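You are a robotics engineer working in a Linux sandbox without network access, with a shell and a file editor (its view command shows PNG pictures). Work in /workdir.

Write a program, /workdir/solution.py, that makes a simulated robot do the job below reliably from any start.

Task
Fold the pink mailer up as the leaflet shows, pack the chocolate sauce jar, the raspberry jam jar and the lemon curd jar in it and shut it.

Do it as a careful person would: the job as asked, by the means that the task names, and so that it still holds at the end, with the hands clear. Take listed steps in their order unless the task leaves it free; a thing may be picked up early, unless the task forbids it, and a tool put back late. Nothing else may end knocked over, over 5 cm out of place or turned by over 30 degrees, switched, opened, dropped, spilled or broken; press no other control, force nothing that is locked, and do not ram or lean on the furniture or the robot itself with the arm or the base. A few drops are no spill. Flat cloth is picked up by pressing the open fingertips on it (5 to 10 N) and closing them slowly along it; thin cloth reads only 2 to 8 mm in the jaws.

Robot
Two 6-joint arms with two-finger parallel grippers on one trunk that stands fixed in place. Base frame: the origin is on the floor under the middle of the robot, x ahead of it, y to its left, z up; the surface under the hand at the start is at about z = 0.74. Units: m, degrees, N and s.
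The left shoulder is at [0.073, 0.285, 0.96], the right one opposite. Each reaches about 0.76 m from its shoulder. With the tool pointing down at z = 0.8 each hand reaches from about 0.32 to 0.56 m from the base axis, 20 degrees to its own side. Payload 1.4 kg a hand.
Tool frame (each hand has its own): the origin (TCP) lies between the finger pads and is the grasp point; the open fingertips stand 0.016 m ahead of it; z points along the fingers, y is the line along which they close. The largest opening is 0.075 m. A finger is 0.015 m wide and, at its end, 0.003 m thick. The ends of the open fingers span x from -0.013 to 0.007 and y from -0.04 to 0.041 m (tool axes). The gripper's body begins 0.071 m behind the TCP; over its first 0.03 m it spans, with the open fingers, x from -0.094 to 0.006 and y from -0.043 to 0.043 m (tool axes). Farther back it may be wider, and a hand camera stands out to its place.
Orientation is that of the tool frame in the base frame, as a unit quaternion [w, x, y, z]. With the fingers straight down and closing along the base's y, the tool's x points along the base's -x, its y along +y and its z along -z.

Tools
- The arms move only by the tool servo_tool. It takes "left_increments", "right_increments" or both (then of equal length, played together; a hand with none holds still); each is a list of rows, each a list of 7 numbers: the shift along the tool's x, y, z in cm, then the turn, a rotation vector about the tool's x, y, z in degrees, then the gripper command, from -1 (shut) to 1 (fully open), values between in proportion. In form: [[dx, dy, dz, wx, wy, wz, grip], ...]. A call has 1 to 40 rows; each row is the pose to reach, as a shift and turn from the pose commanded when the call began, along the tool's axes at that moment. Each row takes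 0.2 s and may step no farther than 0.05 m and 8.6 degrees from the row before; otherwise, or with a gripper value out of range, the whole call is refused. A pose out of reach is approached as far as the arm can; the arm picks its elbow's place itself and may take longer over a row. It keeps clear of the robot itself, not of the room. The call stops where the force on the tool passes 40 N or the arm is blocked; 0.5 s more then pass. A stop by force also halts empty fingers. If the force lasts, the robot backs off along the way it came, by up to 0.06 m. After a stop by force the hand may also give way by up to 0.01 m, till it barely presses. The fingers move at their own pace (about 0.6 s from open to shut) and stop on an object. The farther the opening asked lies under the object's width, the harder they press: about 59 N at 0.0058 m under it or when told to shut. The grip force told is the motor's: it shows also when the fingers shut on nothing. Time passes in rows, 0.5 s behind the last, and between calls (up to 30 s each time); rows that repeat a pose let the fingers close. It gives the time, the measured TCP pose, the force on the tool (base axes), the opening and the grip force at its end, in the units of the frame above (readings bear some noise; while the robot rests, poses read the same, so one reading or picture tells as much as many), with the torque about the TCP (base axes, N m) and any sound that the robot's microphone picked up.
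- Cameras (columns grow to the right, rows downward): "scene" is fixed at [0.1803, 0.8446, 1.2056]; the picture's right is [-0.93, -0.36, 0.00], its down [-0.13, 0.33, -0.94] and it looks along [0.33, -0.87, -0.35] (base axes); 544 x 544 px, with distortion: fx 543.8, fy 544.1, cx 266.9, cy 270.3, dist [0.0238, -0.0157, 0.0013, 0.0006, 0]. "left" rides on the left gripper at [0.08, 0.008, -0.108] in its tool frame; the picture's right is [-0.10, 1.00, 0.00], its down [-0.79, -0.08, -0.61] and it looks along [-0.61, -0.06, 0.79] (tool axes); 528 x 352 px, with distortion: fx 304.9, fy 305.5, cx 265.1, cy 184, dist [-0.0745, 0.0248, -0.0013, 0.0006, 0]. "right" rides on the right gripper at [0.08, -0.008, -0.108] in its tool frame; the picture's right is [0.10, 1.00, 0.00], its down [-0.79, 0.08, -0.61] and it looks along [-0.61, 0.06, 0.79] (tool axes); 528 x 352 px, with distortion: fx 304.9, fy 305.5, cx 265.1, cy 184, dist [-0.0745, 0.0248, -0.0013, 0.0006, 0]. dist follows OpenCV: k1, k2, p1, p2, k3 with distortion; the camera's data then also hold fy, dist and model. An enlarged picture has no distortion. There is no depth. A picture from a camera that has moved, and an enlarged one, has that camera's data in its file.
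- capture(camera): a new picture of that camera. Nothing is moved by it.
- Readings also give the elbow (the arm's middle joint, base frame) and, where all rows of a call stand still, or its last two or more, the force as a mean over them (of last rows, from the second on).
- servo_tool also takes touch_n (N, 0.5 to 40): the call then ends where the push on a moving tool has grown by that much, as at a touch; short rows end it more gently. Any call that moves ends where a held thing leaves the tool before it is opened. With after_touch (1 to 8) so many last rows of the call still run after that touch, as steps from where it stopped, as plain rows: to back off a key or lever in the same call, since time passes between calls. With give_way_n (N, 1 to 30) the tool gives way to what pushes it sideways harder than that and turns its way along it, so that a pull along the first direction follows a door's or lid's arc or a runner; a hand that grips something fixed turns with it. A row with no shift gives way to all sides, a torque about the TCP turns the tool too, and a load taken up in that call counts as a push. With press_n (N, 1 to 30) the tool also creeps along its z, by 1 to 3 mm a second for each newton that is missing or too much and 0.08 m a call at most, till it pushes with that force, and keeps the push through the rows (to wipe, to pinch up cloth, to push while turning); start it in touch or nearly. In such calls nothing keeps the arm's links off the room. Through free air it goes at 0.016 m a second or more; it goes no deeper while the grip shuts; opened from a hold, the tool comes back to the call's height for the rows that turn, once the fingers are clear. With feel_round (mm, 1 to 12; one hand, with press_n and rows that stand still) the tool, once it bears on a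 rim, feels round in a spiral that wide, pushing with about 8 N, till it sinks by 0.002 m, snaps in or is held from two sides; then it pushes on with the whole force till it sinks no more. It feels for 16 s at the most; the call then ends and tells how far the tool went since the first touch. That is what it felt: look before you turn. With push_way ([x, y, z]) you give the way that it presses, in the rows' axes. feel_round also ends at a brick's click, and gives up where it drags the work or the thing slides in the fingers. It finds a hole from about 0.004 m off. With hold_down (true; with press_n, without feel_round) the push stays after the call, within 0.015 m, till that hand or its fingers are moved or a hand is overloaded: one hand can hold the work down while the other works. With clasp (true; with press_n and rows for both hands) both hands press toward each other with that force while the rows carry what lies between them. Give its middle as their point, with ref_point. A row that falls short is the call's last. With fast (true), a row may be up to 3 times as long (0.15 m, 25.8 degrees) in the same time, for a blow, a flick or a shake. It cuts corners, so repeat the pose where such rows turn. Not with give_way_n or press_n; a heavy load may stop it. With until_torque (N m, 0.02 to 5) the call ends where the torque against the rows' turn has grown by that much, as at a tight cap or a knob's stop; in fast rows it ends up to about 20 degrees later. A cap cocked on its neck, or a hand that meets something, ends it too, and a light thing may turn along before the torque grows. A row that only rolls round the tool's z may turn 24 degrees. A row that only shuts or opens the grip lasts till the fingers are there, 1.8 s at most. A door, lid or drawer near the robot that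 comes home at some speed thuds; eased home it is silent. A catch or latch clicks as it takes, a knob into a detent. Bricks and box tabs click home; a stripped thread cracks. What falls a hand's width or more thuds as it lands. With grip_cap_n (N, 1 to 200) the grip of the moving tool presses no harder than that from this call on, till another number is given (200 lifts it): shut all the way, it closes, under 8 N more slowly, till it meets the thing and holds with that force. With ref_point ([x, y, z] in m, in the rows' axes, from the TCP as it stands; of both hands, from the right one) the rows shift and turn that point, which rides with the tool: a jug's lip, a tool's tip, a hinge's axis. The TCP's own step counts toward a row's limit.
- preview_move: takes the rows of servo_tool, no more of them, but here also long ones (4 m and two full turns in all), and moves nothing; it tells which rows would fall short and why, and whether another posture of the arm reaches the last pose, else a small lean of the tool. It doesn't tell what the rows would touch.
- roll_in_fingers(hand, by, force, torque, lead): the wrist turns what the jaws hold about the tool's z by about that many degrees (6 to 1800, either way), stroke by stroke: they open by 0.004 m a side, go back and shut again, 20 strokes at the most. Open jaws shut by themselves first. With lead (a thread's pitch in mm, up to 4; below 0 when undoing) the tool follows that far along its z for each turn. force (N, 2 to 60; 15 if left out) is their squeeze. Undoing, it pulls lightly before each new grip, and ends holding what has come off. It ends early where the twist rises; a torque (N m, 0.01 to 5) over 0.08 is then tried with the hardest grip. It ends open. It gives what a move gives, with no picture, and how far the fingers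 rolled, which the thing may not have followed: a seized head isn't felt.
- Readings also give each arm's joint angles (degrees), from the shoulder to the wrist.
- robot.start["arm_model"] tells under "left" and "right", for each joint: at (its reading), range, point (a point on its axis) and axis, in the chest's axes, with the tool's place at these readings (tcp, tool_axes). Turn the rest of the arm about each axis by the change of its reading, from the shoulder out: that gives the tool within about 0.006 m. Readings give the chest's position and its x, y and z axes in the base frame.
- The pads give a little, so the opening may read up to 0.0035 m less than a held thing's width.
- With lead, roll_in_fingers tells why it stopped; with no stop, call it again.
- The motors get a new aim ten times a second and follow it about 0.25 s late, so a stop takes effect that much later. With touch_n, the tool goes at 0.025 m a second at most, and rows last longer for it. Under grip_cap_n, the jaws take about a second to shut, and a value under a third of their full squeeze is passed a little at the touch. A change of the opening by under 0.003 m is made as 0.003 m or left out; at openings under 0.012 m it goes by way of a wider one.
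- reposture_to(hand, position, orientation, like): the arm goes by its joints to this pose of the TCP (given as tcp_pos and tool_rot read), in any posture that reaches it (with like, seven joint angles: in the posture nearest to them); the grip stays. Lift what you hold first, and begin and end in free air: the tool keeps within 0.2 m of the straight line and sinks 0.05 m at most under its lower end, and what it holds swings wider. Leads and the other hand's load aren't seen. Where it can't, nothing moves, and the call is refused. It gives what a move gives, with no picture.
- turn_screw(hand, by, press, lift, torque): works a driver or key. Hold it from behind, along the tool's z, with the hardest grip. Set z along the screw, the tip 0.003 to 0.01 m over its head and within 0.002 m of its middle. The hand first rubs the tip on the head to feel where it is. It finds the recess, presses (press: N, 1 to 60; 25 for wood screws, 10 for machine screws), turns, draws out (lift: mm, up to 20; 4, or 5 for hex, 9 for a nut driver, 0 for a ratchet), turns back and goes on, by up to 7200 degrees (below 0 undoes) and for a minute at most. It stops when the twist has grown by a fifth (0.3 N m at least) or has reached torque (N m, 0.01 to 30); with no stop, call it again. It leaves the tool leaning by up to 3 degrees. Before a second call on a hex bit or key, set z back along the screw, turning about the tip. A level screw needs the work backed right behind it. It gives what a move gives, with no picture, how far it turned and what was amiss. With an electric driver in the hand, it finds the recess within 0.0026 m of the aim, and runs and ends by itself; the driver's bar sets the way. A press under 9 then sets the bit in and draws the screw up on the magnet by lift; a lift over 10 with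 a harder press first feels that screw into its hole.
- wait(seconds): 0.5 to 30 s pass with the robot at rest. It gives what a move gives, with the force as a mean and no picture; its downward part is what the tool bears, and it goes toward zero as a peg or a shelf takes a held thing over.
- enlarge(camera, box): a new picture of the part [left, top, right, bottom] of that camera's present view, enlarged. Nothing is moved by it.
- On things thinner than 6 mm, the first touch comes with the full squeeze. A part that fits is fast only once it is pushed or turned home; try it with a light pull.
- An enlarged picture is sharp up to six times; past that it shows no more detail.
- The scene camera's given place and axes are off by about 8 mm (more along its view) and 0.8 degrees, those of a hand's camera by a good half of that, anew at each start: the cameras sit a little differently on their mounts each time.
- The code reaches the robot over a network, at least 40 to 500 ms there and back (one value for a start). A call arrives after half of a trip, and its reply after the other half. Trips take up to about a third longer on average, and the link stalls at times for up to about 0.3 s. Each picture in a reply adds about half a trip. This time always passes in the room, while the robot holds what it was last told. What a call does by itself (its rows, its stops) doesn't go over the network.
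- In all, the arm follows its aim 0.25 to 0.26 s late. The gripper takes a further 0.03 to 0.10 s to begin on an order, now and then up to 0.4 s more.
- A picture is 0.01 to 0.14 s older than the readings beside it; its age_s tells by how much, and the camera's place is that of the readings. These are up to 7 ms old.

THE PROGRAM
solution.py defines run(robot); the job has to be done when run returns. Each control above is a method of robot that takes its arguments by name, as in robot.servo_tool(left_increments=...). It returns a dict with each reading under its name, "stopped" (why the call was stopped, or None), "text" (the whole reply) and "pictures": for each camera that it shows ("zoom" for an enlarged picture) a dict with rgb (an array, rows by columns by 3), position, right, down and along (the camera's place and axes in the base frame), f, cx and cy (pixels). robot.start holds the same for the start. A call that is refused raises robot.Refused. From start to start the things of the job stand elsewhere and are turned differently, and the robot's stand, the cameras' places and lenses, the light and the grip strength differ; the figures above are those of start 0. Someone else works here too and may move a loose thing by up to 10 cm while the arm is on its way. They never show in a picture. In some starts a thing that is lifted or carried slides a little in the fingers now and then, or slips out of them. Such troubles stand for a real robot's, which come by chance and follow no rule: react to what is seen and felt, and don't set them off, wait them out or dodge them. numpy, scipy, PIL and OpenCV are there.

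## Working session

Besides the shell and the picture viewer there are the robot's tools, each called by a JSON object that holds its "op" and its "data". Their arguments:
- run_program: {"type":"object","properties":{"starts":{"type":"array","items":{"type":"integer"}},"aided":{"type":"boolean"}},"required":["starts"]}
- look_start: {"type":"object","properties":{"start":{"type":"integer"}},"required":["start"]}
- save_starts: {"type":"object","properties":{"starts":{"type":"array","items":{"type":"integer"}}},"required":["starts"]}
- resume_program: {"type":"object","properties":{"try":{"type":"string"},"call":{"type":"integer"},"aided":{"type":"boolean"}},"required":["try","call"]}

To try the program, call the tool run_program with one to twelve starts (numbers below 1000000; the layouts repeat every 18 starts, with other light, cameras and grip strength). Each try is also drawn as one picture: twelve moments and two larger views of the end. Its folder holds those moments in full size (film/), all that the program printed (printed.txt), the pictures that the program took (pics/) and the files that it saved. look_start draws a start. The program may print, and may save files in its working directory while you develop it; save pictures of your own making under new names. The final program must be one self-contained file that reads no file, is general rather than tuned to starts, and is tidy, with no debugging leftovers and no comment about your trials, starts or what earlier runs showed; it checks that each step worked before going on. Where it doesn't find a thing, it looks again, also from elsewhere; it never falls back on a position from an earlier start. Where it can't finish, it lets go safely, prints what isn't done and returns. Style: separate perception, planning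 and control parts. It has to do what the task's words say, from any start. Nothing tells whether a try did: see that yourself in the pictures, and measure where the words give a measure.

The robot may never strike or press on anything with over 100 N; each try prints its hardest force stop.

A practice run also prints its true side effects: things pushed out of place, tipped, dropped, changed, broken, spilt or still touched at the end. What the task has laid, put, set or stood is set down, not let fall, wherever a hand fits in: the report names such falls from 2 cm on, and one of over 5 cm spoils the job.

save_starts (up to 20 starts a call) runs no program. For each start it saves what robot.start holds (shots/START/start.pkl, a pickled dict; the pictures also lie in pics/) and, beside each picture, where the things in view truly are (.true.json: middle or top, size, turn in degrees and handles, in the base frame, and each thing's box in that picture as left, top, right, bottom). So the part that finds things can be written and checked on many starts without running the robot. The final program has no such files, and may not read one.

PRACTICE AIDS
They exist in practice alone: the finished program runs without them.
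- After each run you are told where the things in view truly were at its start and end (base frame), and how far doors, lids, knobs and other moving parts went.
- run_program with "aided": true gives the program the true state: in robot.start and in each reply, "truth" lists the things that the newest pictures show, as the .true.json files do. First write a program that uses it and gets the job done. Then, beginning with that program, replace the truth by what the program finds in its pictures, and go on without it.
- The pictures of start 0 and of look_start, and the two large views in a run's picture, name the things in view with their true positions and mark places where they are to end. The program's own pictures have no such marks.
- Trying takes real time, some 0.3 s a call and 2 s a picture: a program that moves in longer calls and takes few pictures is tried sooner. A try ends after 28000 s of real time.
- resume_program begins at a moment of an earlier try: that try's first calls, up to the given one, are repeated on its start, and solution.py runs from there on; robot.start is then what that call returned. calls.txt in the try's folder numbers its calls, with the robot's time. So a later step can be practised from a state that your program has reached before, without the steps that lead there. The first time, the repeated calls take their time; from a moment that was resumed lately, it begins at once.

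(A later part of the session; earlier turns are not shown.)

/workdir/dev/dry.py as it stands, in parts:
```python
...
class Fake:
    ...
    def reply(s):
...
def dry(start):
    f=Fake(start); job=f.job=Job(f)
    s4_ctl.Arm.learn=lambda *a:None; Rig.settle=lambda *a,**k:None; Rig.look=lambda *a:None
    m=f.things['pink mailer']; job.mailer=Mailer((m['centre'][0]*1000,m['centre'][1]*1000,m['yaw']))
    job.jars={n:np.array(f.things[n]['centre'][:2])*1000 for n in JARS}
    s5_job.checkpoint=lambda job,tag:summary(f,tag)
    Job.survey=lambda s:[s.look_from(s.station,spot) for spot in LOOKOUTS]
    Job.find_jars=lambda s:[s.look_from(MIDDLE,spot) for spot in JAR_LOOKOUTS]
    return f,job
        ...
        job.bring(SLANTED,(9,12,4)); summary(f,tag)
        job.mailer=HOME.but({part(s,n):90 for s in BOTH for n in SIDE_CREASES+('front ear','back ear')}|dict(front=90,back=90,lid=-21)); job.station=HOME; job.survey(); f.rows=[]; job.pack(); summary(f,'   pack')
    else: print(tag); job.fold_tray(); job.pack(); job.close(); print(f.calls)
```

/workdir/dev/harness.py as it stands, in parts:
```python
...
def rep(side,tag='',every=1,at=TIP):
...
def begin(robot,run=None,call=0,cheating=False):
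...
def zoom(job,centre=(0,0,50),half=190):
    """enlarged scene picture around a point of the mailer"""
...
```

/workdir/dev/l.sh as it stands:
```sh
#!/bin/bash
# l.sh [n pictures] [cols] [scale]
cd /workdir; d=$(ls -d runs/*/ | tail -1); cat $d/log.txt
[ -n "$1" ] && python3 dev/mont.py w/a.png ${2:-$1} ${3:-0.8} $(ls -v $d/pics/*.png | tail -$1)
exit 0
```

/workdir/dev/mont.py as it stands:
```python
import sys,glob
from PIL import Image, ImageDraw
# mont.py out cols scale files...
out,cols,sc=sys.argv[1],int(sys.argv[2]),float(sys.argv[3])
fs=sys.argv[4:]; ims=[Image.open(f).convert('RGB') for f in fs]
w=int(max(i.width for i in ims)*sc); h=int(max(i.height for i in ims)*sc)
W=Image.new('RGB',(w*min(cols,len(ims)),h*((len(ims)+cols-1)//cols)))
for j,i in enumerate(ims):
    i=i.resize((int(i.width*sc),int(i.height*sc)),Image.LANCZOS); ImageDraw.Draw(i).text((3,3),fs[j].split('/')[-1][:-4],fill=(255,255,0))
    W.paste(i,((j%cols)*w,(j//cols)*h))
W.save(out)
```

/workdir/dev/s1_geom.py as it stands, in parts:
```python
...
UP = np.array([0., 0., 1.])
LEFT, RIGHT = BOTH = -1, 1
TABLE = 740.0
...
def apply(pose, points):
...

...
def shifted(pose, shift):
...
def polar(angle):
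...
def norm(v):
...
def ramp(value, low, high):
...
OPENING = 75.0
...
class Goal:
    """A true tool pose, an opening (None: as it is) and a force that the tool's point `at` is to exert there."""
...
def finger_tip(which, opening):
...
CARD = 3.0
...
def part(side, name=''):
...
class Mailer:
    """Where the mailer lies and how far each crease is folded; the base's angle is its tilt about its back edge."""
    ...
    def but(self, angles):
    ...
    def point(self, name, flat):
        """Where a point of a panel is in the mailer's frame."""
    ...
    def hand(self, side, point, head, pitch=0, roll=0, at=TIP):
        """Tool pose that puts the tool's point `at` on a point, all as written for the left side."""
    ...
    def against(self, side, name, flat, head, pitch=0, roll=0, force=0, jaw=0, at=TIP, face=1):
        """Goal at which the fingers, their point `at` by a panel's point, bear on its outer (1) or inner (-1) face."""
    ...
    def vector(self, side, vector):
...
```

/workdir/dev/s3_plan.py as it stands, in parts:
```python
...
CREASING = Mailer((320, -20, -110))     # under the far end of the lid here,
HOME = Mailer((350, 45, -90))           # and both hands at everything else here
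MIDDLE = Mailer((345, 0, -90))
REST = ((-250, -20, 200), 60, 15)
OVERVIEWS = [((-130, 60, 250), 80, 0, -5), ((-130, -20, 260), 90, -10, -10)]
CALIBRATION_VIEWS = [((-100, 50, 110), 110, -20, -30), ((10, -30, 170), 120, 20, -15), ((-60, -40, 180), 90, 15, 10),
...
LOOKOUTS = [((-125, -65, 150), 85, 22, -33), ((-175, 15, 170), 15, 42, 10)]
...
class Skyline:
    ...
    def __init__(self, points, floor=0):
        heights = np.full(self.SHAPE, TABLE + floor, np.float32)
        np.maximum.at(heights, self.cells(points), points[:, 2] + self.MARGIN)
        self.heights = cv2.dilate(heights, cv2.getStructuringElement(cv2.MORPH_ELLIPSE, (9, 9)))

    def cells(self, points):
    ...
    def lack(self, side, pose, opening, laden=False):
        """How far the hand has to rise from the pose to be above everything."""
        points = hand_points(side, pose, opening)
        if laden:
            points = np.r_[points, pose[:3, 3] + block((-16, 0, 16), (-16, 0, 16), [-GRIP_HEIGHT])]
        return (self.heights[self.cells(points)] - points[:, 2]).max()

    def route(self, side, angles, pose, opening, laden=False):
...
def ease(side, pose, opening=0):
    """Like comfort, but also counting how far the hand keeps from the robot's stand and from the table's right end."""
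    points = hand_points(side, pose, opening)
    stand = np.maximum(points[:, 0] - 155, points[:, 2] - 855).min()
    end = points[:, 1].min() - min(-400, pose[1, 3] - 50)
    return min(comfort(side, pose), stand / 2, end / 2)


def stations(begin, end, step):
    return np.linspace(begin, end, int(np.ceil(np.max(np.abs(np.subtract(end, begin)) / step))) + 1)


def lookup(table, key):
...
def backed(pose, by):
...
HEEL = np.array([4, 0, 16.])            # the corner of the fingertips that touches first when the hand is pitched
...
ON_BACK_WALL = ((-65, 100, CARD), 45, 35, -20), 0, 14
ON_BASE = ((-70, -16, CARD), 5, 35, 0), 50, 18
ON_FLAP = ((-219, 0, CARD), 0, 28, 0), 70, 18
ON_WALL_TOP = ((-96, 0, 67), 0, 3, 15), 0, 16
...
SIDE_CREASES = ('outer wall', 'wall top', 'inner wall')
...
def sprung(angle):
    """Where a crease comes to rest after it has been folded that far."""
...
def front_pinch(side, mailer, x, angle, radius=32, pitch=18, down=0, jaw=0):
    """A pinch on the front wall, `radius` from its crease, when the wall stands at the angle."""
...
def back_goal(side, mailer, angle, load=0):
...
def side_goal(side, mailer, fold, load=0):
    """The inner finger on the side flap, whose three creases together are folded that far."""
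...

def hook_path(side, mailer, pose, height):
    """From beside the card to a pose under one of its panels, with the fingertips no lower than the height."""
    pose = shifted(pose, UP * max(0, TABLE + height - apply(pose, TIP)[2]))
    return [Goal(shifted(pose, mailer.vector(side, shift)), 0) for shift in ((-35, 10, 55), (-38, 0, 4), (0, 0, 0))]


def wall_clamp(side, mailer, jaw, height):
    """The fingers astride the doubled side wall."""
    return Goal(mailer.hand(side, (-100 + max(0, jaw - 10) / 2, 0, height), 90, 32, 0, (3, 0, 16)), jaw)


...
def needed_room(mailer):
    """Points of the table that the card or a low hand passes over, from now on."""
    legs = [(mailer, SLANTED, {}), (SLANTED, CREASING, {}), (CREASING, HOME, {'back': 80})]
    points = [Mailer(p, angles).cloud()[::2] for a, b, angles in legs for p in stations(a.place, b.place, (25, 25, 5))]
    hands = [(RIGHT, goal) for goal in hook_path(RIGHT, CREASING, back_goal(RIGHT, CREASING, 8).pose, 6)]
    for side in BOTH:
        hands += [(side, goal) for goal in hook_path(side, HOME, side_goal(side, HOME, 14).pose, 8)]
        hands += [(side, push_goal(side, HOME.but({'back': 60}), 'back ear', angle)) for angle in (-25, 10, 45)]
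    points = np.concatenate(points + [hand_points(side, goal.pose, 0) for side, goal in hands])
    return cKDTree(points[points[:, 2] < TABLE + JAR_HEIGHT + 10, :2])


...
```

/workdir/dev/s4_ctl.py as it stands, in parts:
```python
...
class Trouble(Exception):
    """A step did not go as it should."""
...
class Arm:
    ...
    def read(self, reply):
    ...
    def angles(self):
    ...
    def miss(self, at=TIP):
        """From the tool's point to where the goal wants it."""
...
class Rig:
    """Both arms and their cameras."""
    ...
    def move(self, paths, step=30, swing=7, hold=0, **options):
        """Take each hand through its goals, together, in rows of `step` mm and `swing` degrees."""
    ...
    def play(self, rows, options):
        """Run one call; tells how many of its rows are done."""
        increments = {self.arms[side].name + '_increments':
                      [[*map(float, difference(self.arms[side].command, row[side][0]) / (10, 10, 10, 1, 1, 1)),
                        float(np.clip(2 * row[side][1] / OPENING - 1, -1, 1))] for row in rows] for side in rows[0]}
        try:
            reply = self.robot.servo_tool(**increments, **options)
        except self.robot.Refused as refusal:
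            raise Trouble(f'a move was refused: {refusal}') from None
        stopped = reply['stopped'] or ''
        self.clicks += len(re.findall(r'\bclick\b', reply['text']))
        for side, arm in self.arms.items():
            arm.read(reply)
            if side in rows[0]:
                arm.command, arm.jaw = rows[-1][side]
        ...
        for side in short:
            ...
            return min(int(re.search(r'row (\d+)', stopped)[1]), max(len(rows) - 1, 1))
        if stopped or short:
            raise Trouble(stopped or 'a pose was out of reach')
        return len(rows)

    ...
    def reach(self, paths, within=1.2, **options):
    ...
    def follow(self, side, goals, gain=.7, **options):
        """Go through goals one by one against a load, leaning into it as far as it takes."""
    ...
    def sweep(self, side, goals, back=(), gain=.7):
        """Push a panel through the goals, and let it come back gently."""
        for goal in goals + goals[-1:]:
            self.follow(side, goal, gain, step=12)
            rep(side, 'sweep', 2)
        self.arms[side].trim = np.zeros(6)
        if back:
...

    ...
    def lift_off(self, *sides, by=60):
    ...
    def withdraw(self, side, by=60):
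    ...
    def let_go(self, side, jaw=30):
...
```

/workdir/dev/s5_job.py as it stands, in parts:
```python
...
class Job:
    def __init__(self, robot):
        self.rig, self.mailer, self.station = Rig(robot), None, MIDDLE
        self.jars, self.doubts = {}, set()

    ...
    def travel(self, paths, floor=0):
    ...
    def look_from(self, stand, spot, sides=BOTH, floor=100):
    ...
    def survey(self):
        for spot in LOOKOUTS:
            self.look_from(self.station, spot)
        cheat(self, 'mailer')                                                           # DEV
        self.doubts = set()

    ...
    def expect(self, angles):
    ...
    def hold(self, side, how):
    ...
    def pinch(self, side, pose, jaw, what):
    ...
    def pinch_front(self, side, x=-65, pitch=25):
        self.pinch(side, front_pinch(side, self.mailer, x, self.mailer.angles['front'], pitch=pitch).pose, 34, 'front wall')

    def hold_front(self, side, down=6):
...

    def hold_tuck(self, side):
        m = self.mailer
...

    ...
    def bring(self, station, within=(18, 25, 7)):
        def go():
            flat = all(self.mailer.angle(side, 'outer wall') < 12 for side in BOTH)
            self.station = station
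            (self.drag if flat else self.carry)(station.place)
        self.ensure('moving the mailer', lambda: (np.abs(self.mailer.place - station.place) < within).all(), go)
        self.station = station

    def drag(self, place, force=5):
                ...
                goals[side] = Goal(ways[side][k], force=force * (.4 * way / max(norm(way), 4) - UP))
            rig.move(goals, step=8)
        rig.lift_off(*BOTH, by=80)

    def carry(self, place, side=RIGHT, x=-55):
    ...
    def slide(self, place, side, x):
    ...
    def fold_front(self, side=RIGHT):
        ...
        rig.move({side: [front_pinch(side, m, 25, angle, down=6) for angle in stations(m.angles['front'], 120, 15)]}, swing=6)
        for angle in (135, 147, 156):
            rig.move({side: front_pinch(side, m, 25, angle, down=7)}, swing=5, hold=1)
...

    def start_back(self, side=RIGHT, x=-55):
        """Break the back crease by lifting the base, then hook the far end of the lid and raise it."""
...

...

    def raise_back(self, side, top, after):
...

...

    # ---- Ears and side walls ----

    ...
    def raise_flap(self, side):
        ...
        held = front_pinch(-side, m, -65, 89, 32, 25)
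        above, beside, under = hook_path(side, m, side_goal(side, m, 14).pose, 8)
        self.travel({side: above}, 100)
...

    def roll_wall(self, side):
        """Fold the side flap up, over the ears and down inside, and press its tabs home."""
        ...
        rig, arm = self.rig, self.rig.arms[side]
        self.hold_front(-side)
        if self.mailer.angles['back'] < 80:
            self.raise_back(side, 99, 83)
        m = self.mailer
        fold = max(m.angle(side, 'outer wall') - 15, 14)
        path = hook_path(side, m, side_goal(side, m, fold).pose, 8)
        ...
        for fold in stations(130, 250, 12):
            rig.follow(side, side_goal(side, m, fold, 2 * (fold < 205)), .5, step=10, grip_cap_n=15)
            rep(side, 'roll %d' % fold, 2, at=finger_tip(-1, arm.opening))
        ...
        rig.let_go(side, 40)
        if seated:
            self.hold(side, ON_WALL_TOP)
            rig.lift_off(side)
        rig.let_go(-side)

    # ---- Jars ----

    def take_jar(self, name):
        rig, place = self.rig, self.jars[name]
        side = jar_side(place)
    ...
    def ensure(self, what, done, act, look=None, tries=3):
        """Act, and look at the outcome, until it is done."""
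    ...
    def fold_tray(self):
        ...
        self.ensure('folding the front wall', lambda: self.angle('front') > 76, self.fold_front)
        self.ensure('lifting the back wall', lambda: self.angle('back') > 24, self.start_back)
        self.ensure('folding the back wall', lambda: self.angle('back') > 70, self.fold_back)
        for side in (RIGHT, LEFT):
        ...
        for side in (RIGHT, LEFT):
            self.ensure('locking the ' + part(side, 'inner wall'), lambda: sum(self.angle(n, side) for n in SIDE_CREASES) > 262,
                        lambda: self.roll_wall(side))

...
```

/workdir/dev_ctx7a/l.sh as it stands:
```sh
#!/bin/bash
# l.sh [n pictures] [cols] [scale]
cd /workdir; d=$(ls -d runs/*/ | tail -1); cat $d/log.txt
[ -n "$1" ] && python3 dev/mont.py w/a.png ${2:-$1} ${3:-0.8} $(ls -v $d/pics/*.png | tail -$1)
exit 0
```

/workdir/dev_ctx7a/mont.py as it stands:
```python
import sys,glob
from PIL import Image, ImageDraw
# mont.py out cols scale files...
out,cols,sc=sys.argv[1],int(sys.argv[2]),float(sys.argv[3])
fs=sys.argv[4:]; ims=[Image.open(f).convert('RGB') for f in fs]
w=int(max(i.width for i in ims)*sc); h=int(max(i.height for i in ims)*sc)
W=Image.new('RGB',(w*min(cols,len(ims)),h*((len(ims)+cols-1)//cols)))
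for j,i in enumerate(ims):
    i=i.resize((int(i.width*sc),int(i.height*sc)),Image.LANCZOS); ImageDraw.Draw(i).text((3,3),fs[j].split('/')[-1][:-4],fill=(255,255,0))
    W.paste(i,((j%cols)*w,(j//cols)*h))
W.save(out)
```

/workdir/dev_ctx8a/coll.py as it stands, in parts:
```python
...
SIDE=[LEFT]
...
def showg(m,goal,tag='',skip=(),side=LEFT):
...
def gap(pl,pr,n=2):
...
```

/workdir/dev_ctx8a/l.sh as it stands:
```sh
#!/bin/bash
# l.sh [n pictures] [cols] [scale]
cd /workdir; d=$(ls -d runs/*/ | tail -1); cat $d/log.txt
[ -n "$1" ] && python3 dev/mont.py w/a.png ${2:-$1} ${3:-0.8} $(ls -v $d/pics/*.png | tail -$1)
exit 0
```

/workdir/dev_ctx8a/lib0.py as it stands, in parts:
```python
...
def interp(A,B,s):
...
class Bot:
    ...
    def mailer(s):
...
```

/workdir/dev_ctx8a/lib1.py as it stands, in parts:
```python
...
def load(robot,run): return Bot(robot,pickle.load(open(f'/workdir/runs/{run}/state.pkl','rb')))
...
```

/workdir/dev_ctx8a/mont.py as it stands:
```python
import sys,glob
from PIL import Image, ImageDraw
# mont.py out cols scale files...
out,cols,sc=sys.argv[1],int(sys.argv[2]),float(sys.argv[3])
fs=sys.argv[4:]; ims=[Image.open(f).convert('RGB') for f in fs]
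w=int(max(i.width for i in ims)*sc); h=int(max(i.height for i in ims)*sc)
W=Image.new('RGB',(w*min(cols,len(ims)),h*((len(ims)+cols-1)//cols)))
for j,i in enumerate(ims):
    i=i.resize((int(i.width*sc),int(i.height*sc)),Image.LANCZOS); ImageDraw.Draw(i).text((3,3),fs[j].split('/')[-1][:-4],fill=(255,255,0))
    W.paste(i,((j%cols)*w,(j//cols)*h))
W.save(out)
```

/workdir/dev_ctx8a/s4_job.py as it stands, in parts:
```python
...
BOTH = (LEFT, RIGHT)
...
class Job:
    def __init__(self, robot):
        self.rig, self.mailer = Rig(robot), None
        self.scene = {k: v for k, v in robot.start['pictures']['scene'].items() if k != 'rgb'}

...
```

```bash
cd /workdir/dev; python - <<'E'
import re
def sub(f,a,b,n=1):
    s=open(f).read(); assert s.count(a)>=1,(f,a); open(f,'w').write(s.replace(a,b) if n==0 else s.replace(a,b,n))
sub('s4_ctl.py','''        if stopped or short:
            raise Trouble(stopped or 'a pose was out of reach')
''','''        if stopped or short and max(map(float, re.findall(r'short by ([\\d.]+) m', reply['text'])), default=1) > .025:
            raise Trouble(stopped or 'a pose was out of reach')
''')
sub('s4_ctl.py','''        for goal in goals + goals[-1:]:
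            self.follow(side, goal, gain, step=12)
            rep(side, 'sweep', 2)
''','''        for k, goal in enumerate(goals + goals[-1:] * 3):
            if k > len(goals) and norm(self.arms[side].miss()) < 6:
                break
            self.follow(side, goal, gain, step=12)
            rep(side, 'sweep', 2)
''')
sub('s3_plan.py','''        return (self.heights[self.cells(points)] - points[:, 2]).max()
''','''        return (self.heights[self.cells(points)] - points[:, 2]).max()
''')
sub('s3_plan.py','''        heights = np.full(self.SHAPE, TABLE + floor, np.float32)
''','''        heights = np.full(self.SHAPE, TABLE + floor, np.float32)
        heights[:int(STAND[0] / self.CELL)] = max(STAND[1] + self.MARGIN, TABLE + floor)
''')
sub('s3_plan.py','''MIDDLE = Mailer((345, 0, -90))
''','''MIDDLE = Mailer((345, 0, -90))
STAND = (155, 855)                      # the robot keeps its hands out of the space behind this x and below this z
''')
sub('s3_plan.py','''    stand = np.maximum(points[:, 0] - 155, points[:, 2] - 855).min()
''','''    stand = (points[:, ::2] - STAND).max(1).min()
''')
sub('s3_plan.py','''def wall_clamp(''','''def ear_press(side, mailer, back, down=0, rise=0):
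    """The slanted sides of the open fingers on the upper edges of both ears, which sets their walls upright."""
    _, y, z = mailer.but({'back': back, part(LEFT, 'back ear'): 90}).point(part(LEFT, 'back ear'), (-141, 106.7, 0))
    jaw = min(y + 13, OPENING)
    at = np.array([-19, -jaw / 2 - 2.5, 0])
    pose = mailer.hand(side, (-100, y, z + rise), 180, -34, 0, at)
    return Goal(pose, jaw, -down * UP, at * (1, -side * ramp(back, 90, 80), 1))


def wall_prop(side, mailer, angle, load=0):
    """The outer finger of the open hand on the outer wall, the inner one above a flap that is already curled."""
    folded = mailer.but({part(side, 'outer wall'): angle})
    at = finger_tip(1, 72) + (3, 0, 0)
    pose = folded.hand(side, folded.point(part(LEFT, 'outer wall'), (-151, 0, -CARD / 2)) if side == LEFT else
                       folded.point(part(RIGHT, 'outer wall'), (151, 0, -CARD / 2)) * (-1, 1, 1), 90, 32, np.interp(angle, (20, 90), (-45, -25)), at)
    return Goal(pose, 72, mailer.vector(side, (load * np.sin(np.radians(angle)), 0, load * np.cos(np.radians(angle)))), at * (1, -side, 1))


def wall_clamp(''')
sub('s5_job.py','''        for spot in LOOKOUTS:
            self.look_from(self.station, spot)
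''','''        for spot in LOOKOUTS:
            self.look_from(lookout(self.mailer), spot)
''')
sub('s3_plan.py','''def stations(begin''','''def lookout(mailer):
    """The place, near the mailer's, about which the hands can be posed to look at it."""
    return Mailer(np.clip(mailer.place, (350, -20, -90), (380, 50, -90)))


def stations(begin''')
sub('s5_job.py','''        self.pinch(side, front_pinch(side, self.mailer, x, self.mailer.angles['front'], pitch=pitch).pose, 34, 'front wall')
''','''        angle = self.mailer.angles['front']
        self.pinch(side, front_pinch(side, self.mailer, x, (angle + max(angle, 88)) / 2, pitch=pitch).pose, 40, 'front wall')
''')
sub('s5_job.py','''    def hold_tuck(self, side):''','''    def hold_ears(self, side):
        rig, m = self.rig, self.mailer
        back = min(m.angles['back'], 75)
        self.travel({side: ear_press(side, m, back, rise=60)})
        rig.reach({side: ear_press(side, m, back, rise=12)}, step=20, within=2)
        self.expect({'front': 90, 'back': 90})
        rig.move({side: [ear_press(side, m, back), ear_press(side, m, back, 5)]}, step=5, hold=1)
        rep(side, 'on ears', at=(-19, 0, 0))
        for angle in stations(back + 8, 92, 9):
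            rig.follow(side, ear_press(side, m, angle, 6), .4, step=8, grip_cap_n=15, hold=1)
            rep(side, 'ears %d' % angle, at=(-19, 0, 0))
        rig.move({side: ear_press(side, m, 92, 12)}, step=8, hold=1)
        rep(side, 'ears held', at=(-19, 0, 0))

    def hold_tuck(self, side):''')
sub('s5_job.py','''        for angle in (135, 147, 156):''','''        for angle in (135, 150):''')
sub('s5_job.py','''        self.hold_front(-side)
        if self.mailer.angles['back'] < 80:
            self.raise_back(side, 99, 83)
        m = self.mailer
''','''        first = not self.locked(-side)
        (self.hold_ears if first else self.hold_front)(-side)
        m = self.mailer
''')
sub('s5_job.py','''            rig.lift_off(side)
        rig.let_go(-side)

    # ---- Jars''','''            rig.lift_off(side)
        (rig.lift_off if first else rig.let_go)(-side)

    def locked(self, side):
        return sum(self.angle(name, side) for name in SIDE_CREASES) > 262

    # ---- Jars''')
sub('s5_job.py','''lambda: sum(self.angle(n, side) for n in SIDE_CREASES) > 262,
                        lambda''','''lambda: self.locked(side), lambda''')
sub('s5_job.py','''            rig.move(goals, step=8)
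''','''            rig.move(goals, step=8)
            rep(LEFT, 'drag'); rep(RIGHT, 'drag')                                       # DEV
''')
sub('dry.py','s.look_from(s.station,spot)','s.look_from(lookout(s.mailer),spot)')
E
cat > /tmp/t1.py <<'E'
import sys; sys.path.insert(0,'/workdir/dev')
from harness import *
import coll
for side in BOTH:
  coll.SIDE[0]=side
  m=HOME.but({part(s,n):90 for s in BOTH for n in ('front ear','back ear')}|{part(s,'outer wall'):44 for s in BOTH}|dict(front=82))
  for b in (50,60,70,80,92):
    g=ear_press(side,m,b,5); coll.showg(m.but({'back':b,'front':max(82,b)}),g,'b%d jaw%d'%(b,g.jaw),[part(side,'back ear')],side)
  print([coll.gap(*[g.pose,side_goal(-side,m,f).pose][::-side])[0] for f in (50,117,150,187,215,250)])
  for x,p in((-65,25),(-75,32),(-80,38)): print(x,p,[coll.gap(*[front_pinch(side,m,x,90,32,p).pose,q][::-side])[0][0] for q in [side_goal(-side,m,f).pose for f in (187,215,250)]+[backed(wall_clamp(-side,m,j,20).pose,70) for j in (0,40)]+[m.hand(-side,*ON_WALL_TOP[0],HEEL)]])
E
python /tmp/t1.py
```

```text
b50 jaw70 [-100   57   66] cf18 tip:13(left front ear) finger:0(left inner wall) body:0(left inner wall) cam:90(left inner wall) wrist:65(left inner wall) W [370 259 930]
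b60 jaw59 [-100   46   65] cf18 tip:13(left front ear) finger:0(left inner wall) body:0(left inner wall) cam:89(left inner wall) wrist:64(left inner wall) W [364 259 929]
b70 jaw48 [-100   35   63] cf18 tip:11(left front ear) finger:0(left inner wall) body:0(left inner wall) cam:87(left inner wall) wrist:56(left wing) W [359 259 927]
b80 jaw37 [-100   25   58] cf18 tip:10(left front ear) finger:0(left inner wall) body:0(left inner wall) cam:62(tuck) wrist:44(left wing) W [353 259 922]
b92 jaw26 [-100   -2   50] cf18 tip:10(left front ear) finger:0(left front ear) body:0(left inner wall) cam:27(tuck) wrist:39(left wing) W [348 259 914]
[(232, 'finger', 'finger'), (141, 'cam', 'hand'), (117, 'cam', 'hand'), (97, 'cam', 'hand'), (96, 'cam', 'hand'), (106, 'cam', 'hand')]
-65 25 [69, 60, 64, 77, 62, 29]
-75 32 [90, 82, 86, 98, 84, 51]
-80 38 [105, 97, 101, 114, 99, 66]
b50 jaw70 [-100   57   66] cf0 tip:13(right front ear) finger:0(right inner wall) body:0(right inner wall) cam:90(right inner wall) wrist:61(right inner wall) W [ 370 -169  930]
b60 jaw59 [-100   46   65] cf0 tip:13(right front ear) finger:0(right inner wall) body:0(right inner wall) cam:89(right inner wall) wrist:60(right inner wall) W [ 364 -169  929]
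b70 jaw48 [-100   35   63] cf0 tip:11(right front ear) finger:0(right inner wall) body:0(right inner wall) cam:87(right inner wall) wrist:56(right wing) W [ 359 -169  927]
b80 jaw37 [-100   25   58] cf0 tip:10(right front ear) finger:0(right inner wall) body:0(right inner wall) cam:62(tuck) wrist:41(right wing) W [ 353 -169  922]
b92 jaw26 [-100   -2   50] cf0 tip:10(right front ear) finger:0(right front ear) body:0(right inner wall) cam:27(tuck) wrist:32(right wing) W [ 348 -169  914]
[(232, 'finger', 'finger'), (141, 'hand', 'cam'), (117, 'hand', 'cam'), (97, 'hand', 'cam'), (96, 'hand', 'cam'), (106, 'hand', 'cam')]
-65 25 [69, 60, 64, 77, 62, 29]
-75 32 [90, 82, 86, 98, 84, 51]
-80 38 [105, 97, 101, 114, 99, 66]
```

```bash
cd /workdir/dev; python - <<'E'
def sub(f,a,b,n=1):
    s=open(f).read(); assert s.count(a)>=1,(f,a); open(f,'w').write(s.replace(a,b) if n==0 else s.replace(a,b,n))
sub('s5_job.py','''        if seated:
            self.hold(side, ON_WALL_TOP)
            rig.lift_off(side)
        (rig.lift_off if first else rig.let_go)(-side)
''','''        if not first:
            rig.let_go(-side)
        if seated:
            self.hold(side, ON_WALL_TOP)
            rig.lift_off(side)
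        if first:
            rig.lift_off(-side)
''')
E
cat > /workdir/dev/sub.py <<'E'
def sub(f,a,b,n=1):
    f='/workdir/dev/'+f; s=open(f).read(); assert s.count(a)>=1,(f,a); open(f,'w').write(s.replace(a,b) if n==0 else s.replace(a,b,n))
E
cat > /workdir/solution.py <<'E'
import sys; sys.path.insert(0,'/workdir/dev')
from harness import *
@guarded
def run(robot):
    job=begin(robot,'057_start14',471,True)
    for side in (RIGHT, LEFT):
        job.ensure('locking the ' + part(side, 'inner wall'), lambda: job.locked(side), lambda: job.roll_wall(side), tries=1)
    zoom(job)
E
```

```text
(no output)
```

{"op": "resume_program", "data": {"try": "057_start14", "call": 471, "aided": true}}

```text
start 14: the program ran to its end; ended at 937 s after 104 calls; force stops 0; side effects: none; picture: runs/058_start14/film.png
truly, at the start (base frame, m): pink mailer middle [0.387, 0.033, 0.741], turned -104.0 degrees; chocolate sauce jar middle [0.583, -0.331, 0.759], turned 115.0 degrees; pink mailer inside top [0.391, 0.032, 0.743], turned -104.0 degrees; raspberry jam jar middle [0.507, 0.206, 0.759], turned 16.0 degrees; lemon curd jar middle [0.492, -0.293, 0.759], turned 2.0 degrees; pink mailer left front ear middle [0.332, 0.175, 0.741], turned to -0.0 degrees (shut 90.0, open 0.0); pink mailer front wall middle [0.302, 0.054, 0.741], turned to 0.0 degrees (shut 90.0, open 0.0); pink mailer left outer wall middle [0.419, 0.164, 0.741], turned to -0.0 degrees (shut 90.0, open 0.0); pink mailer left wall top middle [0.427, 0.198, 0.741], turned to 0.0 degrees (shut 90.0, open 0.0); pink mailer left inner wall middle [0.435, 0.232, 0.741], turned to 0.0 degrees (shut 90.0, open 0.0); pink mailer left back ear middle [0.501, 0.134, 0.741], turned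 to 0.0 degrees (shut 90.0, open 0.0); pink mailer back wall middle [0.473, 0.012, 0.741], turned to -0.0 degrees (shut 90.0, open 0.0); pink mailer right front ear middle [0.274, -0.068, 0.741], turned to -0.0 degrees (shut 90.0, open 0.0); pink mailer right outer wall middle [0.356, -0.098, 0.741], turned to -0.0 degrees (shut 90.0, open 0.0); pink mailer right wall top middle [0.348, -0.132, 0.741], turned to 0.0 degrees (shut 90.0, open 0.0); pink mailer left lid wing middle [0.584, 0.104, 0.741], turned to 0.0 degrees (shut 90.0, open 0.0)
truly, at the end (base frame, m): pink mailer middle [0.374, 0.058, 0.741], turned -88.0 degrees; chocolate sauce jar middle [0.583, -0.331, 0.759], turned 115.0 degrees; pink mailer inside top [0.378, 0.058, 0.743], turned -88.0 degrees; raspberry jam jar middle [0.463, 0.383, 0.759], turned 16.0 degrees; lemon curd jar middle [0.455, -0.334, 0.759], turned 2.0 degrees; pink mailer left lid wing middle [0.427, 0.175, 0.86], turned to 0.3 degrees (shut 90.0, open 0.0); pink mailer right lid wing middle [0.437, -0.055, 0.86], turned to -0.1 degrees (shut 90.0, open 0.0); pink mailer left wall top middle [0.37, 0.158, 0.805], turned to 88.4 degrees (shut 90.0, open 0.0); pink mailer right wall top middle [0.378, -0.042, 0.804], turned to 91.5 degrees (shut 90.0, open 0.0); pink mailer left outer wall middle [0.369, 0.161, 0.773], turned to 89.6 degrees (shut 90.0, open 0.0); pink mailer left inner wall middle [0.37, 0.154, 0.774], turned to 90.9 degrees (shut 90.0, open 0.0); pink mailer left back ear middle [0.401, 0.159, 0.772], turned to 89.5 degrees (shut 90.0, open 0.0); pink mailer right outer wall middle [0.378, -0.046, 0.773], turned to 89.6 degrees (shut 90.0, open 0.0); pink mailer left front ear middle [0.338, 0.157, 0.772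], turned to 89.5 degrees (shut 90.0, open 0.0); pink mailer right inner wall middle [0.378, -0.038, 0.773], turned to 87.8 degrees (shut 90.0, open 0.0); pink mailer right front ear middle [0.346, -0.043, 0.772], turned to 89.5 degrees (shut 90.0, open 0.0)
truly, parts that move: pink mailer left front ear turns from 90 (shut) to 0 (open) degrees: -0 at the start, -20.4 to 169.1 on the way, 89.5 at the end; pink mailer front wall turns from 90 (shut) to 0 (open) degrees: 0 at the start, 0 to 147.3 on the way, 89.3 at the end; pink mailer left outer wall turns from 90 (shut) to 0 (open) degrees: -0 at the start, -2.3 to 90.4 on the way, 89.6 at the end; pink mailer left wall top turns from 90 (shut) to 0 (open) degrees: 0 at the start, -0.5 to 98.9 on the way, 88.4 at the end; pink mailer left inner wall turns from 90 (shut) to 0 (open) degrees: 0 at the start, -0.5 to 108.3 on the way, 90.9 at the end; pink mailer left back ear turns from 90 (shut) to 0 (open) degrees: 0 at the start, -4.1 to 172 on the way, 89.5 at the end; pink mailer back wall turns from 90 (shut) to 0 (open) degrees: -0 at the start, -0.1 to 136.3 on the way, 87.7 at the end; pink mailer right front ear turns from 90 (shut) to 0 (open) degrees: -0 at the start, -20.4 to 170 on the way, 89.5 at the end
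```

```bash
cd /workdir; dev/l.sh | cut -c1-170
```

```text
-- locking the right inner wall 0
#475 on ears l [-99  14  67] miss [-1  1 -1] w60.6/0 F [ 0 -1  6] (352 55 -88) front:82 low:36 back:60 row:45
#476 ears 66 l [-98   2  64] miss [-2  9  0] w51.7/0 F [ 0 -2  7] (352 55 -88) front:82 low:34 lbe:95 back:75 row:45
#477 ears 75 l [-99  -5  59] miss [-1 10  1] w43.5/0 F [ 0 -2  8] (352 55 -88) front:83 low:33 back:84 row:45
#478 ears 83 l [-98  -3  57] miss [-2  5 -1] w33.9/0 F [-2 -2 10] (352 55 -88) front:85 low:32 lbe:95 back:85 row:45
#479 ears 92 l [-97  -1  55] miss [-3 -1 -5] w26.8/0 F [ 0 -3 10] (352 55 -88) lfe:95 front:87 low:32 lbe:98 back:87 row:45
#480 ears held l [-96  -1  55] miss [-4 -2 -5] w26.4/0 F [ 1 -2 14] (352 55 -88) lfe:96 front:87 low:32 lbe:100 back:87 row:45
#485 sweep r [-168    2   93] miss [-2  1  0] w0.0/44 F [-1  1  0] (352 55 -88) lfe:96 front:87 low:32 lbe:100 back:87 row:56
#487 sweep r [-126    1  111] miss [2 1 2] w4.0/0 F [-1 -1  0] (352 55 -88) lfe:97 front:87 low:32 lbe:100 back:87 row:80 rwt:2 riw:2
#489 sweep r [-96   2 109] miss [ 3  1 -1] w19.8/0 F [-3 -2  0] (352 55 -88) lfe:97 front:87 low:32 lbe:101 back:87 row:90 rwt:14 riw:12
#491 roll 130 r [-74   3 109] miss [ 0  0 -2] w32.8/0 F [-3  0  1] (352 55 -88) lfe:97 front:87 low:32 lbe:101 back:87 row:90 rwt:27 riw:14
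#493 roll 154 r [-54   3  95] miss [-5  0 -4] w55.8/0 F [-1  0  1] (352 55 -88) lfe:97 front:87 low:32 lbe:101 back:87 row:90 rwt:52 riw:13
#495 roll 178 r [-56   3  69] miss [3 0 2] w67.9/0 F [-1  1  2] (352 55 -88) lfe:97 front:87 low:32 lbe:101 back:87 row:84 rwt:87 riw:11
#497 roll 202 r [-58   2  55] miss [ 3  0 -2] w67.9/0 F [0 0 4] (352 55 -88) lfe:97 front:87 low:32 lbe:101 back:87 row:84 rwt:83 riw:32
#499 roll 226 r [-56   5  32] miss [-3 -2 -1] w50.2/0 F [1 0 1] (352 55 -88) lfe:98 front:87 low:32 lbe:102 back:87 row:89 rwt:98 riw:35
#501 roll 250 r [-75   6  15] miss [ 0 -4  0] w30.4/1 F [2 1 0] (353 56 -88) lfe:98 front:87 low:32 lbe:102 back:87 row:90 rwt:99 riw:60
#502 squeeze 15 r [-78   5  15] miss [-4 -3  1] w26.3/12 F [-1  0  3] (353 56 -88) lfe:98 front:87 low:32 lbe:102 back:87 row:90 rwt:92 riw:70
#503 squeeze 15 r [-80   5  16] miss [-8 -3  0] w24.2/10 F [0 1 3] (353 56 -88) lfe:98 front:87 low:32 lbe:102 back:87 row:89 rwt:90 riw:75
#504 squeeze 25 r [-94   5  15] miss [-1 -2  1] w8.8/36 F [-2  0  2] (353 56 -88) lfe:99 front:87 low:32 lbe:103 back:87 row:90 rwt:72 riw:108
#505 squeeze 40 r [-95   5  15] miss [-1 -3  1] w8.5/42 F [ 0 -1  2] (353 56 -88) lfe:99 front:87 low:32 lbe:103 back:87 row:90 rwt:72 riw:108
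#512  > heard: click, click
#512 hold r [-89   1  65] miss [-3 -1  2] w0.0/44 F [ 0  0 15] (353 56 -88) lfe:99 front:88 low:32 lbe:103 back:88 row:90 rwt:93 riw:88
== CK 524 locking the right inner wall t=859.8 (353 57 -88) front:88 low:34 back:88 row:90 rwt:92 riw:88
-- locking the left inner wall 0
#528 pinched front wall r [-60 -57  35] miss [-1 -1  0] w2.2/58 F [ 0 -1 -1] (358 57 -87) front:88 low:34 back:88 row:90 rwt:92 riw:88
#533 sweep l [-186    2   81] miss [-1  0 -2] w0.0/45 F [ 0  1 -2] (358 57 -88) front:89 low:47 back:88 row:90 rwt:92 riw:88
#535 sweep l [-144    4  107] miss [ 1 -2  1] w0.0/44 F [-1  1  0] (358 57 -88) front:89 low:70 lwt:2 back:88 row:90 rwt:92 riw:88
#537 sweep l [-109    3  111] miss [1 0 0] w11.9/0 F [-1  1  0] (358 57 -88) front:89 low:90 lwt:4 liw:3 back:88 row:90 rwt:92 riw:88
#539 sweep l [-94   3 107] miss [ 2 -1  1] w19.8/0 F [-3 -1  1] (358 57 -88) front:89 low:90 lwt:15 liw:13 back:88 row:90 rwt:92 riw:88
#541 roll 142 l [-61   4 103] miss [-5 -1 -4] w44.7/0 F [ 0 -1  1] (358 57 -88) front:89 low:90 lwt:40 liw:13 back:88 row:90 rwt:92 riw:88
#543 roll 166 l [-53   3  82] miss [-2  0 -1] w61.8/0 F [1 0 1] (358 57 -88) front:89 low:90 lwt:67 liw:11 back:88 row:90 rwt:92 riw:88
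#545 roll 190 l [-57   2  60] miss [4 0 1] w70.9/1 F [ 0 -2  3] (358 57 -88) low:85 liw:14
#547 roll 214 l [-55   5  43] miss [-1 -3 -1] w56.0/0 F [1 2 0] (358 57 -88) liw:31
#549 roll 238 l [-64   6  23] miss [-1 -4 -4] w40.9/1 F [-1  0  2] (358 57 -88) lwt:99 liw:46
#551 squeeze 15 l [-79   6  17] miss [-3 -4  0] w25.6/12 F [-1  1  2] (358 56 -88) lwt:95 liw:68
#552 squeeze 15 l [-81   7  17] miss [-7 -4  0] w24.1/12 F [ 0 -1  2] (358 56 -88) liw:73
#553 squeeze 25 l [-89   7  17] miss [-3 -4  0] w15.5/12 F [-2  0  1] (358 56 -88) lwt:72 liw:100
#554 squeeze 40 l [-95   6  17] miss [ 0 -3  0] w8.7/31 F [1 1 1] (358 56 -88) lwt:72 liw:108
#564  > heard: click, click
#564 hold l [-90   3  66] miss [-2 -3  1] w0.0/44 F [ 0  1 15] (358 56 -88) 
== CK 574 locking the left inner wall t=936.5 (358 56 -88) 
```

```bash
cd /workdir/dev; python - <<'E'
from sub import sub
s=open('s3_plan.py').read()
a=s.index('def wall_prop'); b=s.index('def wall_clamp')
s=s[:a]+'''def wall_prop(side, mailer, angle, load=0):
    """The outer finger of the open hand on the outer wall, the inner one above a flap that is already curled."""
    jaw, roll = lookup({50: (72, -45), 90: (56, -25)}, angle)
    folded = mailer.but({part(side, 'outer wall'): angle})
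    return folded.against(side, 'outer wall', (-153, 0), 90, 32, roll, load, jaw, finger_tip(1, jaw) + (3, 0, 0))


'''+s[b:]
s=s.replace('''def hook_path(side, mailer, pose, height):
    """From beside the card to a pose under one of its panels, with the fingertips no lower than the height."""
    pose = shifted(pose, UP * max(0, TABLE + height - apply(pose, TIP)[2]))
    return [Goal(shifted(pose, mailer.vector(side, shift)), 0) for''','''def hook_path(side, mailer, goal, height):
    """From beside the card to a goal under one of its panels, with the fingertip no lower than the height."""
    pose = shifted(goal.pose, UP * max(0, TABLE + height - apply(goal.pose, goal.at)[2]))
    return [Goal(shifted(pose, mailer.vector(side, shift)), goal.jaw) for''')
s=s.replace('back_goal(RIGHT, CREASING, 8).pose, 6','back_goal(RIGHT, CREASING, 8), 6').replace('side_goal(side, HOME, 14).pose, 8','side_goal(side, HOME, 14), 8')
s=s.replace("ON_BASE = ((-70, -16, CARD), 5, 35, 0), 50, 18\n","")
open('s3_plan.py','w').write(s)
s=open('s5_job.py').read()
a=s.index('    def start_back'); b=s.index('    # ---- Ears and side')
s=s[:a]+'''    def break_back(self, side=RIGHT, x=-55):
        """Break the back crease by lifting the base while the back wall is held down."""
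        rig = self.rig
        self.pinch_front(side, x, 18)
        self.slide(CREASING.place, side, x)
        m = self.mailer
        self.hold(-side, ON_BACK_WALL)
        self.expect({'back': 15})

        def lifted(angle, force=0):
            goal = front_pinch(side, m.but({'base': angle}), x, 86)
            return Goal(goal.pose, 0, m.vector(side, (0, *(force * polar(90 - angle)))), goal.at)
        rig.sweep(side, [lifted(a, 2) for a in np.linspace(12, 46, 4)], [lifted(a) for a in (36, 28, 20)])
        rig.withdraw(-side, 30)
        rig.move({side: [lifted(12), lifted(0, -1)]}, step=12)
        rig.let_go(side)

    def fold_back(self, side=RIGHT, top=154):
        """Hook the far end of the lid, swing it over and press the back wall down after it."""
        if self.angle('back') < 10:
            self.break_back(side)
        self.hold(-side, ON_FLAP)
        rig, m = self.rig, self.mailer.but({'base': 0})
        rest = m.angles['back']
        path = hook_path(side, m, back_goal(side, m, rest - 6), 6)
        self.travel({side: path[0]})
        rig.reach({side: path[1:]}, step=20, within=3)
        self.expect({'base': 0, 'back': sprung(145), 'lid': m.angles['lid']})
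        angles = [a for a in (*range(20, 101, 16), 108, 111, 113, 115, 128, 140, top) if a > rest]
        rig.sweep(side, [back_goal(side, m, a, ramp(a - rest, -10, 40)) for a in angles],
                  [back_goal(side, m, a) for a in (140, 128, 115, 113, 111, 108, 100, 84, 66)], .6)
        rig.move({side: shifted(rig.arms[side].goal.pose, m.vector(side, (-45, 0, 60)))})
        rig.withdraw(-side)

'''+s[b:]
s=s.replace("        self.ensure('lifting the back wall', lambda: self.angle('back') > 24, self.start_back)\n","")
s=s.replace("lambda: self.angle('back') > 70, self.fold_back","lambda: self.angle('back') > 66, self.fold_back")
s=s.replace("hook_path(side, m, side_goal(side, m, 14).pose, 8)","hook_path(side, m, side_goal(side, m, 14), 8)")
a=s.index("        fold = max(m.angle(side, 'outer wall') - 15, 14)"); b=s.index("            rig.follow(side, side_goal(side, m, fold, 2")
s=s[:a]+'''        outer, *curl = (m.angle(side, name) for name in SIDE_CREASES)
        stroke, upright, onward = (wall_prop, 94, 215) if sum(curl) > 45 else (side_goal, 117, 130)
        path = hook_path(side, m, stroke(side, m, max(outer - 15, 14)), 8)
        self.travel({side: path[0]})
        rig.reach({side: path[1:]}, within=3)
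        self.expect({part(side, name): 90 for name in SIDE_CREASES})
        rig.sweep(side, [stroke(side, m, a, 1) for a in stations(max(outer, 30), upright, 16)])
        for fold in stations(onward, 250, 12):
'''+s[b:]
s=s.replace('''        def go():
            flat = all(self.mailer.angle(side, 'outer wall') < 12 for side in BOTH)
            self.station = station
            (self.drag if flat else self.carry)(station.place)
        self.ensure('moving the mailer', lambda: (np.abs(self.mailer.place - station.place) < within).all(), go)
        self.station = station
''','''        move = self.drag if all(self.angle('outer wall', side) < 12 for side in BOTH) else self.carry
        self.ensure('moving the mailer', lambda: (np.abs(self.mailer.place - station.place) < within).all(),
                    lambda: move(station.place), tries=5)
''').replace("self.rig, self.mailer, self.station = Rig(robot), None, MIDDLE","self.rig, self.mailer = Rig(robot), None")
open('s5_job.py','w').write(s)
E
sed -i 's/ job.station=HOME;//' dry.py
python dry.py 14 | cut -c1-170 | sed -n 4,14p; cd ..; python dev/mont.py w/a.png 4 0.7 $(ls -v runs/057_start10/pics/*.png | head -5) $(ls -v runs/057_start14/pics/*.png | head -5| tail -2); ls -v runs/057_start10/pics/ | head -12; python -c "
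import pickle,glob
for s in range(18):
    p=pickle.load(open(f'/workdir/shots/{s}/start.pkl','rb')); q=p['pictures']['scene']; print(s,q['position'],q['along'],q['f'],q['rgb'].shape,p['left_tcp_pos'],p['right_tcp_pos'])
"
```

```text
moving the mailer                  jar 43 cf 29 gd  65 leaf  79 y  389 | jar129 cf 26 gd  14 leaf 161 y -368 gap (213, 'finger', 'finger') rows 104
lifting the front wall: the front wall would not lift
lifting the front wall             jar214 cf 32 gd  63 leaf 254 y  328 | jar168 cf 31 gd  19 leaf 195 y -368 gap (59, 'hand', 'hand') rows 192
folding the front wall             jar214 cf 32 gd  63 leaf 254 y  328 | jar149 cf 12 gd   5 leaf  71 y -368 gap (69, 'finger', 'hand') rows 90
folding the back wall              jar 55 cf 14 gd  62 leaf  78 y  373 | jar 21 cf 19 gd  17 leaf 156 y -380 gap (104, 'link', 'hand') rows 285
moving the mailer                  jar104 cf 30 gd  52 leaf 160 y  399 | jar 71 cf 18 gd   6 leaf 173 y -368 gap (213, 'finger', 'finger') rows 99
folding the right ears             jar107 cf 21 gd  53 leaf 162 y  452 | jar 88 cf 19 gd  20 leaf 132 y -311 gap (179, 'hand', 'hand') rows 200
folding the left ears              jar 45 cf  9 gd  18 leaf  36 y  399 | jar 52 cf 33 gd  56 leaf 191 y -368 gap (188, 'hand', 'hand') rows 205
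raising the left outer wall        jar 59 cf 30 gd  44 leaf 164 y  489 | jar178 cf 33 gd  55 leaf 259 y -303 gap (107, 'finger', 'hand') rows 133
raising the right outer wall       jar201 cf 30 gd  53 leaf 257 y  393 | jar 22 cf 31 gd  44 leaf 213 y -392 gap (104, 'hand', 'finger') rows 132
locking the right inner wall       jar149 cf 17 gd  63 leaf 184 y  393 | jar 64 cf 31 gd  12 leaf 204 y -382 gap (56, 'cam', 'hand') rows 218
000_left.json
000_left.png
000_right.json
000_right.png
000_scene.json
000_scene.png
003_left.json
003_left.png
004_right.json
004_right.png
009_left.json
009_left.png
0 [0.1803 0.8446 1.2056] [ 0.3336 -0.8738 -0.3537] 543.8 (544, 544, 3) [0.2733, 0.0105, 0.9523] [0.316, -0.3288, 0.991]
1 [-0.0489  0.9214  1.2505] [ 0.5175 -0.7696 -0.374 ] 463.9 (544, 544, 3) [0.2842, 0.1744, 1.0004] [0.2743, -0.4443, 0.9499]
2 [-0.0279  0.9564  1.1282] [ 0.6008 -0.7531 -0.2682] 543.0 (544, 544, 3) [0.3256, 0.2201, 0.9516] [0.2844, -0.4357, 0.9499]
3 [0.1166 0.8994 1.27  ] [ 0.3493 -0.8391 -0.417 ] 446.6 (544, 544, 3) [0.3173, 0.1077, 0.9516] [0.3032, -0.5474, 0.952]
4 [ 0.0227 -0.0115  1.4785] [ 0.4682 -0.0787 -0.8801] 246.0 (544, 544, 3) [0.2719, 0.0325, 0.9519] [0.2887, -0.1669, 1.0047]
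5 [-0.0125  0.8088  1.1282] [ 0.49   -0.8188 -0.2991] 481.1 (544, 544, 3) [0.3173, 0.1006, 0.9718] [0.3757, -0.2381, 0.9509]
6 [0.1529 0.9321 1.0521] [ 0.3859 -0.9051 -0.1785] 575.1 (544, 544, 3) [0.3264, 0.0734, 0.9533] [0.3085, -0.2468, 0.9974]
7 [-0.0296  1.1262  1.261 ] [ 0.3589 -0.8798 -0.3118] 734.1 (544, 544, 3) [0.2673, 0.0534, 0.9519] [0.2329, -0.4987, 0.9717]
8 [0.1232 1.1343 1.1085] [ 0.3942 -0.8866 -0.2419] 562.4 (544, 544, 3) [0.309, 0.1248, 0.9519] [0.3233, -0.0859, 0.9515]
9 [0.1226 0.9519 1.2749] [ 0.3916 -0.8215 -0.4144] 559.1 (544, 544, 3) [0.3016, 0.1472, 1.0071] [0.2553, -0.4706, 0.9512]
10 [-0.0784 -0.1211  2.1561] [ 0.3208 -0.0054 -0.9471] 591.8 (544, 544, 3) [0.2731, 0.0136, 0.9523] [0.2698, -0.3384, 0.9513]
11 [0.0802 0.8729 1.2065] [ 0.4701 -0.7999 -0.373 ] 573.4 (544, 544, 3) [0.3591, 0.161, 0.9509] [0.2605, -0.4657, 0.9729]
12 [-0.0493  0.793   1.0978] [ 0.5701 -0.789  -0.229 ] 460.3 (544, 544, 3) [0.3257, 0.0793, 0.9516] [0.2259, -0.5016, 0.9507]
13 [-0.0422  0.8368  1.0599] [ 0.6102 -0.7739 -0.1696] 587.2 (544, 544, 3) [0.272, 0.0269, 0.9931] [0.3513, -0.3013, 0.9513]
14 [-0.1923  1.0601  1.2137] [ 0.531  -0.8044 -0.2665] 734.1 (544, 544, 3) [0.3124, 0.1243, 0.9511] [0.3025, -0.5587, 0.9491]
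15 [0.2225 0.9293 1.2042] [ 0.2777 -0.8922 -0.3561] 616.8 (544, 544, 3) [0.2726, 0.0191, 0.952] [0.2747, -0.2828, 1.029]
16 [ 0.2693 -0.3666  1.7521] [ 0.0758  0.3122 -0.947 ] 452.1 (544, 544, 3) [0.268, 0.055, 0.9514] [0.3596, -0.2934, 0.9515]
17 [0.0181 1.0443 1.0743] [ 0.4274 -0.8795 -0.2095] 466.8 (544, 544, 3) [0.2525, 0.1017, 1.0102] [0.2582, -0.465, 0.977]
```

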